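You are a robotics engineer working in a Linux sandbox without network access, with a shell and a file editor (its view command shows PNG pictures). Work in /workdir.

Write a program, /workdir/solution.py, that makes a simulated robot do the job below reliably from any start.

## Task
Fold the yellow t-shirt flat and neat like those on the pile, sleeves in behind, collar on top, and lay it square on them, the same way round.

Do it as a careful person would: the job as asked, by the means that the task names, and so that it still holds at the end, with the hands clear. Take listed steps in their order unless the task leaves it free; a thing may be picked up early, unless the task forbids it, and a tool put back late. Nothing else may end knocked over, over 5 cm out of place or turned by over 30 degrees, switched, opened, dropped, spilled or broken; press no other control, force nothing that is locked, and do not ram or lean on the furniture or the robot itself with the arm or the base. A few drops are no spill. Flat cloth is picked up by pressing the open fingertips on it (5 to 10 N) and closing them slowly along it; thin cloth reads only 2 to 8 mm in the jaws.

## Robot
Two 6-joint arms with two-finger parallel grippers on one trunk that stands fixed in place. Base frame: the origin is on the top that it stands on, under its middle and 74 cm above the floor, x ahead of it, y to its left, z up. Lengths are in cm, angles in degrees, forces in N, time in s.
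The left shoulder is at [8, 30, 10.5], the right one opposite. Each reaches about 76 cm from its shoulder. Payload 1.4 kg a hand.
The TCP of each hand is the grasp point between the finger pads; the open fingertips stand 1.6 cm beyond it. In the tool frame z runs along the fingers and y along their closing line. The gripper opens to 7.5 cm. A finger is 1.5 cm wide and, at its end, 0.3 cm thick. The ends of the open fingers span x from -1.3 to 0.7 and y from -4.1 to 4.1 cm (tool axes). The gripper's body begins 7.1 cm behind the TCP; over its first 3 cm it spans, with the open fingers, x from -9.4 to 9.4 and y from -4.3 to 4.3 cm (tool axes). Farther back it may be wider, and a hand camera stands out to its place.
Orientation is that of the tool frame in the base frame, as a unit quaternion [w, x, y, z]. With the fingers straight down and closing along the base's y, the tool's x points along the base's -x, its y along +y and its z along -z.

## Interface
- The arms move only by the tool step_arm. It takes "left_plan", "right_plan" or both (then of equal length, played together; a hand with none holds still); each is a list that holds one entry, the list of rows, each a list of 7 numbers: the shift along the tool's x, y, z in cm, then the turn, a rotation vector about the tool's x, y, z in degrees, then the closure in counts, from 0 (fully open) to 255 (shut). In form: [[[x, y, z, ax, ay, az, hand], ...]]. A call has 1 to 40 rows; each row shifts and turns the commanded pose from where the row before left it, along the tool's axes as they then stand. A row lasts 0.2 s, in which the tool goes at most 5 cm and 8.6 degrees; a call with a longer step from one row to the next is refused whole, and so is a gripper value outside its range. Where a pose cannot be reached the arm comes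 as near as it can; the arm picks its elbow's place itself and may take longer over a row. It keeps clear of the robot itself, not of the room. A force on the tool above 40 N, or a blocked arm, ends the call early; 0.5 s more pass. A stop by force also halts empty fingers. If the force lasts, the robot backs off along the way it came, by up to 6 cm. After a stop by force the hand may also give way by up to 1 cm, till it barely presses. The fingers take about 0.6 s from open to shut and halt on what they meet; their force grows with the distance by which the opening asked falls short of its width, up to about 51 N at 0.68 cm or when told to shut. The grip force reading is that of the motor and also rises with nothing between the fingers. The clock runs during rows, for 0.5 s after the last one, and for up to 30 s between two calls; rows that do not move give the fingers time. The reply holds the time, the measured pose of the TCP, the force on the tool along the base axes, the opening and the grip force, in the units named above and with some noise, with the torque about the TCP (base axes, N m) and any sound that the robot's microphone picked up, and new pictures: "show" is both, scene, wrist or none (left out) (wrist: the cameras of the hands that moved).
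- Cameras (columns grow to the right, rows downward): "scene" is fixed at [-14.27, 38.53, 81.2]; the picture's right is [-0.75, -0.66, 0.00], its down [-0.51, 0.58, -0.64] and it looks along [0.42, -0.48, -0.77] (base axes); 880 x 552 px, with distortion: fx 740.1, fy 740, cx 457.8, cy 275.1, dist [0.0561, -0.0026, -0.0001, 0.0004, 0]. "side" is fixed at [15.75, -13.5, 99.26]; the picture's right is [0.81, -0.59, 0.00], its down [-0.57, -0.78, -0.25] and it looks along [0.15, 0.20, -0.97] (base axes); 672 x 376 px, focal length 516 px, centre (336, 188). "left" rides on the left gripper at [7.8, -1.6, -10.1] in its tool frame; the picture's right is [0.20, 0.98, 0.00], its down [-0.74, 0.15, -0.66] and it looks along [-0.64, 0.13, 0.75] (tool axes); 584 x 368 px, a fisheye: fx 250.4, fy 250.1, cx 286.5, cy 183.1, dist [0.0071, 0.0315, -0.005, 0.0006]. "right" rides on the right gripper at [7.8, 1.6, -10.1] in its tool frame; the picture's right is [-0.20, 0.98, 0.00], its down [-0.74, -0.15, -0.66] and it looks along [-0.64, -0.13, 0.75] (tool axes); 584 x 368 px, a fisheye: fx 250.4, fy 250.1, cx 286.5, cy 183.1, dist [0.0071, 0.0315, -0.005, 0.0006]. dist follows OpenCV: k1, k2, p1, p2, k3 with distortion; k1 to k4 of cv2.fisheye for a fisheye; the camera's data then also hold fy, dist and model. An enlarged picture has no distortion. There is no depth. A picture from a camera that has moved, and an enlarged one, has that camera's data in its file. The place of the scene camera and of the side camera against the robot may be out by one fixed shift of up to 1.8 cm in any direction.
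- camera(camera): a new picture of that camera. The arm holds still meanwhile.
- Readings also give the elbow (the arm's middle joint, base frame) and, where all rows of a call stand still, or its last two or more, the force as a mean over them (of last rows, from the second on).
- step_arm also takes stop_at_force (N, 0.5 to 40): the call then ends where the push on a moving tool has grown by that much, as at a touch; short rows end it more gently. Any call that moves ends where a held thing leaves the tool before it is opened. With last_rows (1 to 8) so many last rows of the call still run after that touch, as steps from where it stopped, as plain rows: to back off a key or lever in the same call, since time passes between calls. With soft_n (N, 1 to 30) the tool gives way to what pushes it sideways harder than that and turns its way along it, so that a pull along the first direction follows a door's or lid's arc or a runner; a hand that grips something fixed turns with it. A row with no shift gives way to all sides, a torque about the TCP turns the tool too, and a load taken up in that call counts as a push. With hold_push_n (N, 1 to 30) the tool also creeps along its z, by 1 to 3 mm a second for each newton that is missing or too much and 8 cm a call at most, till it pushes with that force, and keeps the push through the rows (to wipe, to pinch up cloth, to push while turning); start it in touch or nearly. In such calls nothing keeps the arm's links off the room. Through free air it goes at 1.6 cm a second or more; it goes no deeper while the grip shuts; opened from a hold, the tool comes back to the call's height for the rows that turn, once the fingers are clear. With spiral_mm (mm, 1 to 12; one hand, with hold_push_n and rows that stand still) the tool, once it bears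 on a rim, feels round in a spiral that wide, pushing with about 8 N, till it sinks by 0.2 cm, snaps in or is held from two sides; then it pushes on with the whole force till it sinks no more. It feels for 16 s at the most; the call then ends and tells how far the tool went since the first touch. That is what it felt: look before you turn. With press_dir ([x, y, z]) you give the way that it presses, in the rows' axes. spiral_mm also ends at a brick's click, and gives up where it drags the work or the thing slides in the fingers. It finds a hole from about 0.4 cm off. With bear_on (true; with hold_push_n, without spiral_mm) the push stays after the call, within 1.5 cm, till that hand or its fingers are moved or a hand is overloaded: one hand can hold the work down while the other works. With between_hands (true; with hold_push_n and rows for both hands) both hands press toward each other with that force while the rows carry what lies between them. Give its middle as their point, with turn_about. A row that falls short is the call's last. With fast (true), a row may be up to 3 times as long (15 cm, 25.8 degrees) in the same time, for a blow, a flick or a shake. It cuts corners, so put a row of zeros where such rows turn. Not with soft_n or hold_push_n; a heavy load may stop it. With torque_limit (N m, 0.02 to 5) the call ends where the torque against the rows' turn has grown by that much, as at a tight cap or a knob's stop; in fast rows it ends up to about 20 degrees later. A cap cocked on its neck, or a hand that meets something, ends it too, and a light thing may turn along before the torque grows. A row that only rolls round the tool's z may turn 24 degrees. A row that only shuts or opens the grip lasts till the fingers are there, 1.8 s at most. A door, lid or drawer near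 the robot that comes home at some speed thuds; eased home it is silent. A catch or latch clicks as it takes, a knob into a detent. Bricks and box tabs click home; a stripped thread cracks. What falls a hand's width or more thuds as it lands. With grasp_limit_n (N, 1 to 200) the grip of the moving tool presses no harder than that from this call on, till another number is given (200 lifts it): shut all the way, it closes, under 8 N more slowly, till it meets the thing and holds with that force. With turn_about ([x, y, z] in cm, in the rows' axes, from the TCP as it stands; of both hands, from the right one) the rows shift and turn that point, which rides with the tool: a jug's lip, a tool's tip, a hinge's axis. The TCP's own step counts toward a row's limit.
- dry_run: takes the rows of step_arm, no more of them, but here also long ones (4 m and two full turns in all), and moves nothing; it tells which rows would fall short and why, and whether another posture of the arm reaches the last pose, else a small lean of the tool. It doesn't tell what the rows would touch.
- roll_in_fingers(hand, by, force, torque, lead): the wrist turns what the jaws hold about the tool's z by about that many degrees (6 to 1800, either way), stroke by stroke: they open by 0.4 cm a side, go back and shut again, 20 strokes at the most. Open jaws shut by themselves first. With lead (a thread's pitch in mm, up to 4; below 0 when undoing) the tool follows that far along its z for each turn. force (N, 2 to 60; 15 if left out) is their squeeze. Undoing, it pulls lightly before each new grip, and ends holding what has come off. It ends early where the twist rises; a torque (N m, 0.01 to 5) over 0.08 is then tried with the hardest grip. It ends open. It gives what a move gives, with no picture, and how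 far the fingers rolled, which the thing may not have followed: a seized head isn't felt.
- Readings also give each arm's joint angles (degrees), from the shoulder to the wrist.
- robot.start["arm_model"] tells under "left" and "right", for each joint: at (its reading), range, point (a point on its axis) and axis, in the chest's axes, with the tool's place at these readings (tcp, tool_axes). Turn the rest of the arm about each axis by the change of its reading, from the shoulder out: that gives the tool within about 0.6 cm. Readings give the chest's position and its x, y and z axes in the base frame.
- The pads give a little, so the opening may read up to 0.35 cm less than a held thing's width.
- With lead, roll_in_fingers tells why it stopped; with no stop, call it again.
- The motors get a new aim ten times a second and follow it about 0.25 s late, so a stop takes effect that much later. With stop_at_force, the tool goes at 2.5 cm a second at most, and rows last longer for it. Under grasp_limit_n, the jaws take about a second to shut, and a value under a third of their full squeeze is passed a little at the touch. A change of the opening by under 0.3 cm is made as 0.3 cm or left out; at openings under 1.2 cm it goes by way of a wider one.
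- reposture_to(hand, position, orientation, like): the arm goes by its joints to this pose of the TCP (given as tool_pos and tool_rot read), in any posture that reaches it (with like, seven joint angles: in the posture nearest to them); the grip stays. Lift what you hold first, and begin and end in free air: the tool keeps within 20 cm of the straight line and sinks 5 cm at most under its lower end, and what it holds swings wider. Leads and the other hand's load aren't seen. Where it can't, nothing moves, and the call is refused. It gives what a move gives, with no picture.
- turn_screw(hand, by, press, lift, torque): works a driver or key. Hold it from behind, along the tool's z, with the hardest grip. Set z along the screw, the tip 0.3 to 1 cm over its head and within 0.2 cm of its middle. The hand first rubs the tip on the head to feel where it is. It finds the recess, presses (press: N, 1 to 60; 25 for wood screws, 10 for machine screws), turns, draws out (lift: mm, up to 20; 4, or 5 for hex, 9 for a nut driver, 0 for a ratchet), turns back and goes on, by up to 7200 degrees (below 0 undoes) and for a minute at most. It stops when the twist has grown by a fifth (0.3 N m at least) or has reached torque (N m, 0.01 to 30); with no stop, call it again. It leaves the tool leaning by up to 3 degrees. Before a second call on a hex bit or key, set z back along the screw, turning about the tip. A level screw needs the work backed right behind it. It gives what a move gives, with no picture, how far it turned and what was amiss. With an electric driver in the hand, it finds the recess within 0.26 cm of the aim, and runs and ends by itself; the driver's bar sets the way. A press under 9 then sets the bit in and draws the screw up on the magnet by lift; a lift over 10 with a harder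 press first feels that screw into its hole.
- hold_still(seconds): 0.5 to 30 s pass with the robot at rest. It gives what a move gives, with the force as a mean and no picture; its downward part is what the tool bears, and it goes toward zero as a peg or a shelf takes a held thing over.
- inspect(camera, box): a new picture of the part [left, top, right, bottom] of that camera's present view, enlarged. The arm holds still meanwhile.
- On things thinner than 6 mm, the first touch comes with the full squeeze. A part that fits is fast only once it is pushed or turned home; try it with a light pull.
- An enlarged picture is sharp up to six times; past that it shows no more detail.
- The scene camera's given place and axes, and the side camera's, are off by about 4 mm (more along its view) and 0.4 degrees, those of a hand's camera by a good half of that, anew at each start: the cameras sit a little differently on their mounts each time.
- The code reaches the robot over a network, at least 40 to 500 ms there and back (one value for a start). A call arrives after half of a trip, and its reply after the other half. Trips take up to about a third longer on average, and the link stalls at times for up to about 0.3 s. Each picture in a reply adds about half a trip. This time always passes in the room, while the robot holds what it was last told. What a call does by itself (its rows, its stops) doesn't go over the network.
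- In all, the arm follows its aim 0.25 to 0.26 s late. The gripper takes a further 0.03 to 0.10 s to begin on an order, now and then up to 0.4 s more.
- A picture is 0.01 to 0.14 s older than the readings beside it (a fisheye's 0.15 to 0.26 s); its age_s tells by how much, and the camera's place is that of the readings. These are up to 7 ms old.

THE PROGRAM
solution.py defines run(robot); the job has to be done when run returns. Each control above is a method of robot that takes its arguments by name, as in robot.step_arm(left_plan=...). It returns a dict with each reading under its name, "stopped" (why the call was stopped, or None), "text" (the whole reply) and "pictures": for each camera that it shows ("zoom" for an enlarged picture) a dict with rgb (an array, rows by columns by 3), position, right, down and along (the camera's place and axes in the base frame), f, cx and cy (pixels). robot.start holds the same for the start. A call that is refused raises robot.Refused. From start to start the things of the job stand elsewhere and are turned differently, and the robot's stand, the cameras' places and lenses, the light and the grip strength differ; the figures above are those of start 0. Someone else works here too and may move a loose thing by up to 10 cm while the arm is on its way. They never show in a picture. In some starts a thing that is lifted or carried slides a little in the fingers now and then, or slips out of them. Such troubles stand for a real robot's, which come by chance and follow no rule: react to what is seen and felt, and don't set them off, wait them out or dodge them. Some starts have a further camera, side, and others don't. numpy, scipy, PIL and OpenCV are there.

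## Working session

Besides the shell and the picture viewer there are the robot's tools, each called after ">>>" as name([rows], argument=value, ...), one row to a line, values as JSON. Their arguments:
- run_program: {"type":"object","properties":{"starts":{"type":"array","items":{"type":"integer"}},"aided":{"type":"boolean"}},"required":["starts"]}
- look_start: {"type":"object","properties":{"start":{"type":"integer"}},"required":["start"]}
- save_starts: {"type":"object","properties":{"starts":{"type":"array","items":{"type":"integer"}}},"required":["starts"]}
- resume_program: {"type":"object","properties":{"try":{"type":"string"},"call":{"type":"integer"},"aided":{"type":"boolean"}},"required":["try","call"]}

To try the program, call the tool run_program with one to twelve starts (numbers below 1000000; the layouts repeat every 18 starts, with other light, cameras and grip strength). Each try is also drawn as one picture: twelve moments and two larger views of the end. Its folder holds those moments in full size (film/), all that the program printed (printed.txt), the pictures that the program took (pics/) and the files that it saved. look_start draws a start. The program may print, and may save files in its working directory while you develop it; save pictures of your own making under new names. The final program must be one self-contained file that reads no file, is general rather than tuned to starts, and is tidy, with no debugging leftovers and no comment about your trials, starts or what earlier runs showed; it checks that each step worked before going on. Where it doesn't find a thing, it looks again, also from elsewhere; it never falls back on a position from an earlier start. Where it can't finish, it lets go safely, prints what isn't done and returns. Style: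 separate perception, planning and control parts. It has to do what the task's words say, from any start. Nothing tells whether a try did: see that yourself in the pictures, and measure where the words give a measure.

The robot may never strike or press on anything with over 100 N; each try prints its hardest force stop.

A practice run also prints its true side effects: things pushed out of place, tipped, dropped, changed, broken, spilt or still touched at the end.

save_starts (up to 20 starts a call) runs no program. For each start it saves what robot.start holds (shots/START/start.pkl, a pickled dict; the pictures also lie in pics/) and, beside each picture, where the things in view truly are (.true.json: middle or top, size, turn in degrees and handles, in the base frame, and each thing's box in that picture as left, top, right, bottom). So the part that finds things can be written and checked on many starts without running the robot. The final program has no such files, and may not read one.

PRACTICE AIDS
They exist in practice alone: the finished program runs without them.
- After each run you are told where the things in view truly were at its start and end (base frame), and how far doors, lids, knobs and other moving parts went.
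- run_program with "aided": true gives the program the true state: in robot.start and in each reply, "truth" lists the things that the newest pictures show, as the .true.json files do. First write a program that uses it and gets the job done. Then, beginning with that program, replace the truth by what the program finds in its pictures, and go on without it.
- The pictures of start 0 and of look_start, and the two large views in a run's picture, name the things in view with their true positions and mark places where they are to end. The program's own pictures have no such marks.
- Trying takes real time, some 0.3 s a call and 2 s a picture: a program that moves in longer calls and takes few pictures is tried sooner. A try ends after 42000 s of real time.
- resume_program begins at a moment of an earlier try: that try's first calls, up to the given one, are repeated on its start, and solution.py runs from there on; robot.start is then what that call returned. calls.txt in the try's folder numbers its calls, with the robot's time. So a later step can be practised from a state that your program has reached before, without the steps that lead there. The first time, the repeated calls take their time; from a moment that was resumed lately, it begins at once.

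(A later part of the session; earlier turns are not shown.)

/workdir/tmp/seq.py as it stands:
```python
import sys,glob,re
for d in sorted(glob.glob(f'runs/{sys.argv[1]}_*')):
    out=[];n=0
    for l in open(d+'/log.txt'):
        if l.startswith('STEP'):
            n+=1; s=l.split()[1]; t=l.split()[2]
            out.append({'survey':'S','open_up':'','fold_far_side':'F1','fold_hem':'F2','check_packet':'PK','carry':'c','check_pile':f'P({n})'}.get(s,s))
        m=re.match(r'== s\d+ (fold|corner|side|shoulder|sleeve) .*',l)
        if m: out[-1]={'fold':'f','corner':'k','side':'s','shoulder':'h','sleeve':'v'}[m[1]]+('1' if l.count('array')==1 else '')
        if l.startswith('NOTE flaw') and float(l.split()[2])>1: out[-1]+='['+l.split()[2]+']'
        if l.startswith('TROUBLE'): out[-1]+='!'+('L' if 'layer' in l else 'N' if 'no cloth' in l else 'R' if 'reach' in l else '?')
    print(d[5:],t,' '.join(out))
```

>>> run_program(starts=[412,413,414,415,416,417,421,405,406,422,427,425], aided=true)

```text
start 412: the program ran to its end; ended at 304 s after 154 calls; force stops 0; side effects: none; picture: runs/058_start412/film.png
truly, at the start (base frame, cm): yellow t-shirt middle [25.1, 10.5, 3.6], its own corners (two of the hem, then the upper outer ends) [[25.4, 11.5, 2.4], [24.7, 12.0, 0.1], [24.5, 5.7, 0.1], [20.2, 19.5, 0.1]], the middle of its top edge [18.0, 9.9, 0.5], 18% lying open; folded teal t-shirt middle [28.2, 37.3, 3.1], turned 85.0 degrees; folded red t-shirt middle [28.4, 38.6, 1.0], turned 82.0 degrees
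truly, at the end (base frame, cm): yellow t-shirt middle [29.0, 37.8, 5.3], its own corners (two of the hem, then the upper outer ends) [[17.9, 34.3, 5.4], [19.6, 45.1, 4.6], [26.7, 32.5, 5.5], [26.7, 41.6, 4.6]], the middle of its top edge [17.9, 38.3, 4.8], 28% lying open; folded teal t-shirt middle [28.2, 37.3, 3.1], turned 85.0 degrees; folded red t-shirt middle [28.4, 38.6, 1.0], turned 82.0 degrees

start 413: the program ran to its end; ended at 343 s after 151 calls; force stops 0; side effects: none; picture: runs/058_start413/film.png
truly, at the start (base frame, cm): yellow t-shirt middle [16.6, 7.1, 3.6], its own corners (two of the hem, then the upper outer ends) [[17.3, 7.8, 2.4], [16.8, 8.6, 0.1], [14.1, 3.0, 0.1], [15.8, 17.3, 0.1]], the middle of its top edge [9.9, 9.4, 0.5], 18% lying open; folded teal t-shirt middle [24.7, 54.4, 3.1], turned 112.0 degrees; folded red t-shirt middle [24.5, 55.1, 1.0], turned 109.0 degrees
truly, at the end (base frame, cm): yellow t-shirt middle [25.4, 57.0, 5.5], its own corners (two of the hem, then the upper outer ends) [[18.4, 47.0, 5.1], [14.4, 55.8, 4.5], [25.2, 51.8, 5.4], [22.2, 60.3, 5.2]], the middle of its top edge [16.2, 51.1, 5.0], 26% lying open; folded teal t-shirt middle [24.7, 54.4, 3.1], turned 112.0 degrees
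Not done: the shirt lies on the pile, but not neat and square.

start 414: the program ran to its end; ended at 447 s after 227 calls; force stops 0; side effects: none; picture: runs/058_start414/film.png
truly, at the start (base frame, cm): yellow t-shirt middle [24.2, 17.5, 3.6], its own corners (two of the hem, then the upper outer ends) [[24.3, 18.5, 2.4], [23.5, 18.8, 0.1], [24.7, 12.7, 0.1], [17.4, 25.2, 0.1]], the middle of its top edge [17.5, 15.3, 0.5], 18% lying open; folded teal t-shirt middle [24.0, 51.3, 3.1], turned 87.0 degrees; folded red t-shirt middle [24.2, 52.4, 1.0], turned 85.0 degrees
truly, at the end (base frame, cm): yellow t-shirt middle [24.6, 51.9, 5.3], its own corners (two of the hem, then the upper outer ends) [[14.2, 48.8, 4.3], [16.7, 58.0, 5.0], [21.3, 48.7, 5.1], [21.9, 56.0, 5.5]], the middle of its top edge [12.9, 52.2, 4.3], 30% lying open; folded teal t-shirt middle [24.0, 51.3, 3.1], turned 87.0 degrees; folded red t-shirt middle [24.2, 52.4, 1.0], turned 85.0 degrees; sun cap middle [-8.0, 69.0, 4.7], turned 160.0 degrees

start 415: the program ran to its end; ended at 324 s after 174 calls; force stops 0; side effects: none; picture: runs/058_start415/film.png
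truly, at the start (base frame, cm): yellow t-shirt middle [21.8, 1.8, 3.6], its own corners (two of the hem, then the upper outer ends) [[22.5, 2.5, 2.4], [22.0, 3.2, 0.1], [19.4, -2.4, 0.1], [20.8, 11.9, 0.1]], the middle of its top edge [15.1, 3.9, 0.5], 18% lying open; folded teal t-shirt middle [29.3, 37.1, 3.1], turned 97.0 degrees; folded red t-shirt middle [29.1, 37.5, 1.0], turned 94.0 degrees
truly, at the end (base frame, cm): yellow t-shirt middle [30.5, 37.6, 5.3], its own corners (two of the hem, then the upper outer ends) [[21.4, 29.4, 4.4], [20.3, 38.5, 4.8], [30.2, 33.1, 5.0], [28.2, 40.4, 5.5]], the middle of its top edge [19.4, 35.2, 4.5], 29% lying open; folded teal t-shirt middle [29.3, 37.1, 3.1], turned 97.0 degrees; folded red t-shirt middle [29.1, 37.5, 1.0], turned 94.0 degrees

start 416: the program ran to its end; ended at 278 s after 143 calls; force stops 0; side effects: none; picture: runs/058_start416/film.png
truly, at the start (base frame, cm): yellow t-shirt middle [18.4, 9.7, 3.6], its own corners (two of the hem, then the upper outer ends) [[18.7, 10.7, 2.4], [17.9, 11.1, 0.1], [18.0, 4.9, 0.1], [13.1, 18.4, 0.1]], the middle of its top edge [11.4, 8.7, 0.5], 18% lying open; folded teal t-shirt middle [22.6, 55.8, 3.1], turned 79.0 degrees; folded red t-shirt middle [22.9, 57.0, 1.0], turned 76.0 degrees
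truly, at the end (base frame, cm): yellow t-shirt middle [23.8, 55.5, 5.4], its own corners (two of the hem, then the upper outer ends) [[14.3, 52.8, 5.2], [15.0, 60.9, 4.3], [20.3, 50.0, 5.8], [20.6, 60.5, 5.1]], the middle of its top edge [12.1, 56.5, 4.5], 27% lying open; folded teal t-shirt middle [22.6, 56.1, 3.1], turned 80.0 degrees; folded red t-shirt middle [22.9, 57.0, 1.0], turned 76.0 degrees

start 417: the program ran to its end; ended at 307 s after 154 calls; force stops 0; side effects: none; picture: runs/058_start417/film.png
truly, at the start (base frame, cm): yellow t-shirt middle [21.1, 12.8, 3.6], its own corners (two of the hem, then the upper outer ends) [[21.9, 13.4, 2.4], [21.5, 14.2, 0.1], [18.1, 9.0, 0.1], [21.6, 23.0, 0.1]], the middle of its top edge [14.7, 15.9, 0.5], 18% lying open; folded teal t-shirt middle [25.7, 53.1, 3.1], turned 115.0 degrees; folded red t-shirt middle [25.5, 54.1, 1.0], turned 113.0 degrees
truly, at the end (base frame, cm): yellow t-shirt middle [27.4, 53.1, 5.3], its own corners (two of the hem, then the upper outer ends) [[21.1, 43.6, 4.3], [18.4, 51.7, 5.1], [27.3, 46.9, 5.2], [24.1, 54.1, 5.4]], the middle of its top edge [17.1, 48.0, 4.3], 29% lying open; folded teal t-shirt middle [25.2, 53.9, 3.1], turned 118.0 degrees; folded red t-shirt middle [25.4, 54.3, 1.0], turned 113.0 degrees

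start 421: the program ran to its end; ended at 596 s after 306 calls; force stops 0; side effects: none; picture: runs/058_start421/film.png
truly, at the start (base frame, cm): yellow t-shirt middle [19.2, 14.5, 3.6], its own corners (two of the hem, then the upper outer ends) [[19.7, 15.4, 2.4], [19.1, 16.0, 0.1], [17.9, 9.9, 0.1], [15.8, 24.2, 0.1]], the middle of its top edge [12.2, 15.0, 0.5], 18% lying open; folded teal t-shirt middle [14.0, 50.5, 3.1], turned 65.0 degrees; folded red t-shirt middle [14.6, 50.7, 1.0], turned 63.0 degrees
truly, at the end (base frame, cm): yellow t-shirt middle [14.7, 50.6, 5.5], its own corners (two of the hem, then the upper outer ends) [[3.7, 46.8, 4.5], [6.7, 56.8, 5.1], [9.7, 46.9, 5.1], [13.0, 55.7, 6.0]], the middle of its top edge [3.9, 53.2, 4.3], 27% lying open; folded teal t-shirt middle [13.6, 51.1, 3.1], turned 58.0 degrees; folded red t-shirt middle [14.6, 50.7, 1.0], turned 62.0 degrees; sun cap middle [-13.0, 64.0, 4.7], turned 160.0 degrees

start 405: the program ran to its end; ended at 642 s after 257 calls; force stops 0; side effects: none; picture: runs/058_start405/film.png
truly, at the start (base frame, cm): yellow t-shirt middle [20.6, -13.6, 3.6], its own corners (two of the hem, then the upper outer ends) [[19.7, -14.2, 2.4], [20.0, -15.0, 0.1], [23.8, -10.1, 0.1], [19.3, -23.8, 0.1]], the middle of its top edge [26.7, -17.2, 0.5], 18% lying open; sun cap middle [43.0, -64.0, 4.7], turned -20.0 degrees; folded teal t-shirt middle [7.5, -55.1, 3.1], turned -85.0 degrees; folded red t-shirt middle [7.7, -55.7, 1.0], turned -88.0 degrees
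truly, at the end (base frame, cm): yellow t-shirt middle [6.0, -55.3, 5.5], its own corners (two of the hem, then the upper outer ends) [[14.0, -45.6, 4.3], [14.8, -58.8, 5.2], [7.3, -50.0, 5.4], [9.5, -57.0, 5.5]], the middle of its top edge [16.7, -53.1, 4.3], 29% lying open; folded teal t-shirt middle [7.5, -55.1, 3.1], turned -85.0 degrees; folded red t-shirt middle [7.7, -55.7, 1.0], turned -88.0 degrees

start 406: the program ran to its end; ended at 988 s after 464 calls; force stops 0; side effects: none; picture: runs/058_start406/film.png
truly, at the start (base frame, cm): yellow t-shirt middle [18.2, 6.5, 3.6], its own corners (two of the hem, then the upper outer ends) [[18.9, 7.2, 2.4], [18.4, 7.9, 0.1], [15.9, 2.2, 0.1], [17.1, 16.6, 0.1]], the middle of its top edge [11.4, 8.5, 0.5], 18% lying open; folded teal t-shirt middle [24.9, 44.8, 3.1], turned 93.0 degrees; folded red t-shirt middle [24.8, 45.5, 1.0], turned 90.0 degrees
truly, at the end (base frame, cm): yellow t-shirt middle [26.3, 45.5, 5.3], its own corners (two of the hem, then the upper outer ends) [[15.9, 37.5, 4.8], [16.1, 47.9, 5.2], [24.3, 39.1, 5.1], [24.6, 47.8, 6.0]], the middle of its top edge [15.3, 45.0, 4.9], 28% lying open; folded teal t-shirt middle [24.9, 45.0, 3.1], turned 94.0 degrees; folded red t-shirt middle [24.8, 45.5, 1.0], turned 90.0 degrees
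Not done: cap.

start 422: the program ran to its end; ended at 267 s after 140 calls; force stops 0; side effects: none; picture: runs/058_start422/film.png
truly, at the start (base frame, cm): yellow t-shirt middle [21.7, 1.7, 3.6], its own corners (two of the hem, then the upper outer ends) [[22.6, 2.3, 2.4], [22.3, 3.1, 0.1], [18.5, -1.9, 0.1], [22.9, 11.9, 0.1]], the middle of its top edge [15.6, 5.2, 0.5], 18% lying open; folded teal t-shirt middle [29.6, 50.5, 3.1], turned 111.0 degrees; folded red t-shirt middle [29.4, 51.2, 1.0], turned 108.0 degrees
truly, at the end (base frame, cm): yellow t-shirt middle [31.4, 49.7, 5.4], its own corners (two of the hem, then the upper outer ends) [[24.4, 40.8, 4.9], [22.7, 49.6, 4.8], [31.0, 41.8, 6.0], [27.4, 52.8, 5.8]], the middle of its top edge [20.7, 44.8, 4.3], 29% lying open; folded teal t-shirt middle [29.6, 50.5, 3.1], turned 111.0 degrees; folded red t-shirt middle [29.4, 51.2, 1.0], turned 108.0 degrees; sun cap middle [-8.0, 59.0, 4.7], turned 160.0 degrees

start 427: the program ran to its end; ended at 583 s after 276 calls; force stops 0; side effects: none; picture: runs/058_start427/film.png
truly, at the start (base frame, cm): yellow t-shirt middle [25.9, 9.7, 3.6], its own corners (two of the hem, then the upper outer ends) [[26.0, 10.7, 2.4], [25.2, 11.0, 0.1], [26.3, 4.9, 0.1], [19.2, 17.5, 0.1]], the middle of its top edge [19.1, 7.6, 0.5], 18% lying open; folded teal t-shirt middle [30.0, 35.5, 3.1], turned 110.0 degrees; folded red t-shirt middle [29.7, 36.1, 1.0], turned 107.0 degrees
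truly, at the end (base frame, cm): yellow t-shirt middle [31.8, 36.7, 5.4], its own corners (two of the hem, then the upper outer ends) [[25.3, 31.2, 4.6], [24.4, 37.9, 4.8], [30.4, 31.0, 6.7], [26.3, 41.0, 5.2]], the middle of its top edge [20.8, 31.3, 4.3], 29% lying open; folded teal t-shirt middle [30.0, 35.5, 3.1], turned 110.0 degrees; folded red t-shirt middle [29.7, 36.1, 1.0], turned 107.0 degrees

start 425: the program ran to its end; ended at 266 s after 150 calls; force stops 0; side effects: none; picture: runs/058_start425/film.png
truly, at the start (base frame, cm): yellow t-shirt middle [20.9, -3.6, 3.6], its own corners (two of the hem, then the upper outer ends) [[21.6, -2.9, 2.4], [21.2, -2.2, 0.1], [18.2, -7.7, 0.1], [20.4, 6.6, 0.1]], the middle of its top edge [14.2, -1.1, 0.5], 18% lying open; folded teal t-shirt middle [26.5, 34.2, 3.1], turned 91.0 degrees; folded red t-shirt middle [26.5, 35.1, 1.0], turned 88.0 degrees
truly, at the end (base frame, cm): yellow t-shirt middle [28.5, 34.6, 5.5], its own corners (two of the hem, then the upper outer ends) [[19.3, 29.5, 4.5], [19.2, 35.9, 5.1], [26.2, 29.4, 5.3], [26.1, 38.2, 5.8]], the middle of its top edge [17.4, 33.9, 4.6], 27% lying open; folded teal t-shirt middle [26.5, 34.2, 3.1], turned 91.0 degrees; folded red t-shirt middle [26.5, 35.1, 1.0], turned 88.0 degrees
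```

```bash
cd /workdir; python tmp/seq.py 058; grep -E "NOTE edges|NOTE packet|== s.* laid" runs/058_*/log.txt | sed 's/runs.//; s/.log.txt//; s/NOTE packet.*/----/' | awk '/laid/{printf "%s ", $0; next} /edges/{sub(/.*NOTE/,""); print; next} {print "--"}' | cut -c1-190; python tmp/q12.py 1 | grep ^058 | cut -c1-220; grep shallow runs/058*/log.txt; python tmp/res.py 058 > /dev/null
```

```text
058_start405 637.6 S k1 k k s f F1[1.45] f f F1 F1[1.15] f f F1 F1[1.05] f v1 k s k h s!N s f f F1 F1 F2 F2 PK c c c P(34) P(35) P(36)
058_start406 980.7 S k1 k1 k s s!R h f F1 F1 F2 F2 PK c c c P(17) P(18) k1 k1 k s s f F1[2.57] s s k1 k s s h f!L s f f F1 F1[1.06] f v1!R v1 k k k k1 k k1 k s s f f F1 F1 F2 F2 PK c c c P(61)
058_start412 301.6 S k1 k1 k k s h f f F1 F2 F2 PK c c c c P(18) P(19) P(20)
058_start413 334.4 S k1 k1 k s f f!L f F1 F1 F1 F2 F2 PK c c c c P(19) P(20)
058_start414 444.2 S k1!N k1 k1 k k f k s f f F1 F1[1.44] s f!L v1 k s s f f F1 F1 F2 F2 PK c c c P(30) P(31)
058_start415 321.2 S k1 k1 k1 k1 k1 k1 k s s f F1 F1 F2 F2 F2 PK c c c P(21) P(22) P(23) P(24)
058_start416 275.3 S k1 k1 k s f f F1 F1 F2 F2 PK c c c P(16) P(17) P(18) P(19)
058_start417 303.9 S k1 k1 k s k s s f F1 F1 F2 F2 PK c c c P(18) P(19)
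058_start421 592.7 S k1 k1 k k s f f f F1 F1 F2 F2 PK[1.22] k1 k1 k s!R s!N h!R s!R s1!R h1 k k s k s f F1 F1 F2 F2 PK c c c c P(39) P(40)
058_start422 263.9 S k1 k1 k s!N s h f F1 F2 F2 PK c c c!? c PK P(18) P(19) P(20)
058_start425 263.2 S k1 k1 k1 k1 k s s f F1 F1 F2 F2 PK c c c P(18) P(19) P(20)
058_start427 580.2 S k1 k1 k s s!N h s f!L s h v1 k s s h f f F1[1.8] k v1 k s!N s h f F1 F2 F2 PK c c c c P(35) P(36)
--
058_start405:== s38 laid [-0.5 -0.7] 0 P49 []  edges [-0.7 -2.  -0.2  0.7] creases 19.0 flaw 2.71
058_start405:== s39 laid [-0.2 -0.5] 2 P52 []  edges [-0.8 -1.7  0.3  1. ] creases 6.25 flaw 0.89
058_start405:== s40 laid [-0.2 -0.5] 2 P52 []  edges [-0.7 -1.7  0.3  1. ] creases 1.4375 flaw 0.78
--
058_start406:== s21 laid [0.4 0. ] 8 P54 []  edges [-0.3 -1.5  0.7  2.4] creases 4.75 flaw 0.95
058_start406:== s22 laid [0.4 0.2] 8 P54 []  edges [-0.3 -1.4  0.7  2.6] creases 3.3125 flaw 1.04
--
058_start406:== s69 laid [-0.1  0.2] 3 P50 []  edges [-0.7 -1.1  0.4  1.9] creases 17.0625 flaw 2.44
--
058_start412:== s24 laid [-0.6  0.5] -2 P48 []  edges [-1.1 -0.2  0.   1.7] creases 5.0625 flaw 0.72
058_start412:== s25 laid [-0.4  0.7] -2 P51 []  edges [-0.8  0.   0.6  1.9] creases 5.125 flaw 0.74
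058_start412:== s26 laid [-0.3  0.8] -2 P51 []  edges [-0.8  0.2  0.5  2. ] creases 2.0625 flaw 0.8
--
058_start413:== s24 laid [0.  2.1] 0 P42 []  edges [ 0.5  1.3 -0.4  3. ] creases 9.625 flaw 1.38
058_start413:== s25 laid [0.1 2.4] 5 P50 []  edges [ 0.6  1.8 -0.2  4. ] creases 7.5 flaw 1.59
--
058_start414:== s34 laid [-1.6  0.7] -4 P55 []  edges [-1.9 -1.3 -0.7  2.2] creases 13.875 flaw 1.98
058_start414:== s35 laid [-1.4  0.6] -5 P56 []  edges [-1.6 -1.6 -0.3  2.2] creases 0.4375 flaw 0.97
--
058_start415:== s26 laid [-0.2  0.2] 2 P47 []  edges [-0.4 -1.1  0.   1.5] creases 16.3125 flaw 2.33
058_start415:== s27 laid [-0.1  0.3] 2 P48 []  edges [-0.4 -1.   0.1  1.7] creases 8.6875 flaw 1.24
058_start415:== s28 laid [-0.   0.2] 2 P49 []  edges [-0.4 -1.   0.3  1.6] creases 5.8125 flaw 0.83
058_start415:== s29 laid [-0.1  0.2] 2 P50 []  edges [-0.4 -1.   0.2  1.6] creases 4.3125 flaw 0.81
--
058_start416:== s20 laid [-0.6 -0.1] 1 P47 []  edges [-0.6 -1.1 -0.5  0.6] creases 16.25 flaw 2.32
058_start416:== s21 laid [-0.5 -0. ] 1 P50 []  edges [-0.5 -1.  -0.3  0.6] creases 10.25 flaw 1.46
058_start416:== s22 laid [-0.5 -0.1] 1 P51 []  edges [-0.5 -1.1 -0.3  0.5] creases 9.3125 flaw 1.33
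058_start416:== s23 laid [-0.3 -0.2] 1 P51 []  edges [-0.4 -1.1 -0.1  0.5] creases 1.75 flaw 0.6
--
058_start417:== s24 laid [ 0.1 -1.5] 3 P51 []  edges [-0.5 -2.3  0.3 -0.6] creases 2.5 flaw 0.93
058_start417:== s25 laid [ 0.4 -1.6] 3 P53 []  edges [-0.2 -2.4  0.6 -0.6] creases 1.4375 flaw 0.97
--
058_start421:== s46 laid [-1.3 -1. ] 3 P47 []  edges [-1.6 -1.9 -0.  -0. ] creases 7.125 flaw 1.24
058_start421:== s47 laid [-0.5 -0.9] 4 P53 []  edges [-0.8 -2.   0.1  0.2] creases 0.0 flaw 0.78
--
058_start422:== s22 laid [-0.5 -0.9] -0 P53 []  edges [-1.4 -2.   0.2  0.1] creases 9.8125 flaw 1.4
058_start422:== s23 laid [-0.6 -1. ] -0 P52 []  edges [-1.4 -1.9 -0.  -0. ] creases 5.125 flaw 0.79
058_start422:== s24 laid [-0.8 -1.1] -1 P53 []  edges [-1.6 -2.  -0.2 -0.2] creases 2.125 flaw 0.81
--
058_start425:== s24 laid [ 0.6 -0.7] 3 P53 []  edges [ 0.  -1.2  0.8  0.6] creases 11.0625 flaw 1.58
058_start425:== s25 laid [ 0.7 -0.3] 3 P55 []  edges [ 0.1 -1.   1.1  0.9] creases 8.9375 flaw 1.28
058_start425:== s26 laid [ 0.7 -0.2] 2 P56 []  edges [ 0.1 -1.   1.1  0.9] creases 1.0 flaw 0.44
--
058_start427:== s40 laid [0.3 1. ] -0 P55 []  edges [-0.7  0.7  1.3  1.7] creases 1.6875 flaw 0.69
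058_start427:== s41 laid [0.6 1.2] -1 P55 []  edges [-0.5  0.8  1.7  1.8] creases 2.875 flaw 0.74
058_start405 1 (45, 10, -18.0) w0.85 0.81 z2.2 z0 0.4 W18.9 perr [1.1 0.8] kerr [-0.4  0.3] tip 3.7 sl 0.0/0.0 c [ 1.4 -0.3] seen [-0.5 -0.7] a 0.0 aerr 0.5
058_start406 1 (45, 10, 0.0) w0.73 0.70 z2.3 z0 0.4 W18.6 perr [-0.6  1.7] kerr [-0.5  0.5] tip 6.0 sl 0.0/0.0 c [1.6 0.6] seen [0.4 0. ] a 8.0 aerr 3.0
058_start406 2 (45, 10, 0.0) w0.88 0.86 z2.1 z0 0.4 W18.9 perr [-0.6  1.7] kerr [-0.5  0.7] tip 4.5 sl 0.0/0.2 c [1.4 0.4] seen [-0.1  0.2] a 3.0 aerr 3.0
058_start412 1 (45, 20, 0.0) w0.81 0.78 z2.2 z0 0.5 W18.9 perr [0.9 1. ] kerr [-0.2 -1.3] tip 5.0 sl 0.0/0.0 c [0.8 0.6] seen [-0.6  0.5] a -2.0 aerr -4.0
058_start413 1 (45, 30, 0.0) w0.88 0.77 z2.4 z0 1.2 W18.6 perr [-0.6  3.2] kerr [-0.   1.3] tip 6.3 sl 0.0/0.0 c [1.5 1.8] seen [0.  2.1] a 0.0 aerr -0.4
058_start414 1 (45, 0, 0.0) w0.83 0.80 z2.1 z0 0.0 W19.6 perr [-0.3  1.7] kerr [-0.7  0.3] tip 5.3 sl 0.0/0.0 c [0.5 0.5] seen [-1.6  0.7] a -4.0 aerr 0.6
058_start415 1 (40, 30, 0.0) w0.84 0.80 z2.3 z0 1.1 W19.2 perr [-0.5  0.8] kerr [-0.8  0.4] tip 4.4 sl 0.0/0.0 c [1.2 0.3] seen [-0.2  0.2] a 2.0 aerr 2.4
058_start416 1 (45, -10, 4.5) w0.88 0.84 z2.2 z0 0.4 W18.1 perr [-0.1  0.8] kerr [-0.8 -0.2] tip 3.1 sl 0.4/0.3 c [ 1.2 -0.5] seen [-0.6 -0.1] a 1.0 aerr 0.4
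058_start417 1 (45, 30, -1.5) w0.81 0.78 z1.9 z0 0.4 W18.5 perr [0.1 1.1] kerr [-1.2  0.2] tip 4.5 sl 0.3/1.0 c [ 1.5 -1.8] seen [ 0.1 -1.5] a 3.0 aerr 4.8
058_start421 1 (45, 0, 16.5) w0.84 0.79 z2.3 z0 0.2 W17.8 perr [-0.4  1.1] kerr [-0.4 -0.3] tip 3.7 sl 0.9/0.2 c [ 1.2 -0.2] seen [-1.3 -1. ] a 3.0 aerr 4.1
058_start422 1 (45, 30, 0.0) w0.88 0.79 z2.2 z0 0.1 W17.4 perr [1.4 2.7] kerr [0.3 0.3] tip 5.0 sl 0.4/0.0 c [ 1.4 -1.4] seen [-0.5 -0.9] a -0.0 aerr 0.6
058_start425 1 (35, 20, 0.0) w0.88 0.82 z2.6 z0 1.2 W18.5 perr [-0.   0.7] kerr [-0.4 -0.2] tip 3.6 sl 0.0/0.0 c [2.  0.3] seen [ 0.6 -0.7] a 3.0 aerr -0.9
058_start427 1 (30, 30, 0.0) w0.91 0.86 z2.5 z0 1.2 W17.8 perr [-0.4  0.9] kerr [-1.3  0.2] tip 3.2 sl 0.0/0.0 c [2.1 0.5] seen [0.3 1. ] a -0.0 aerr 0.4
runs/058_start405/log.txt:NOTE shallow 0.7
```

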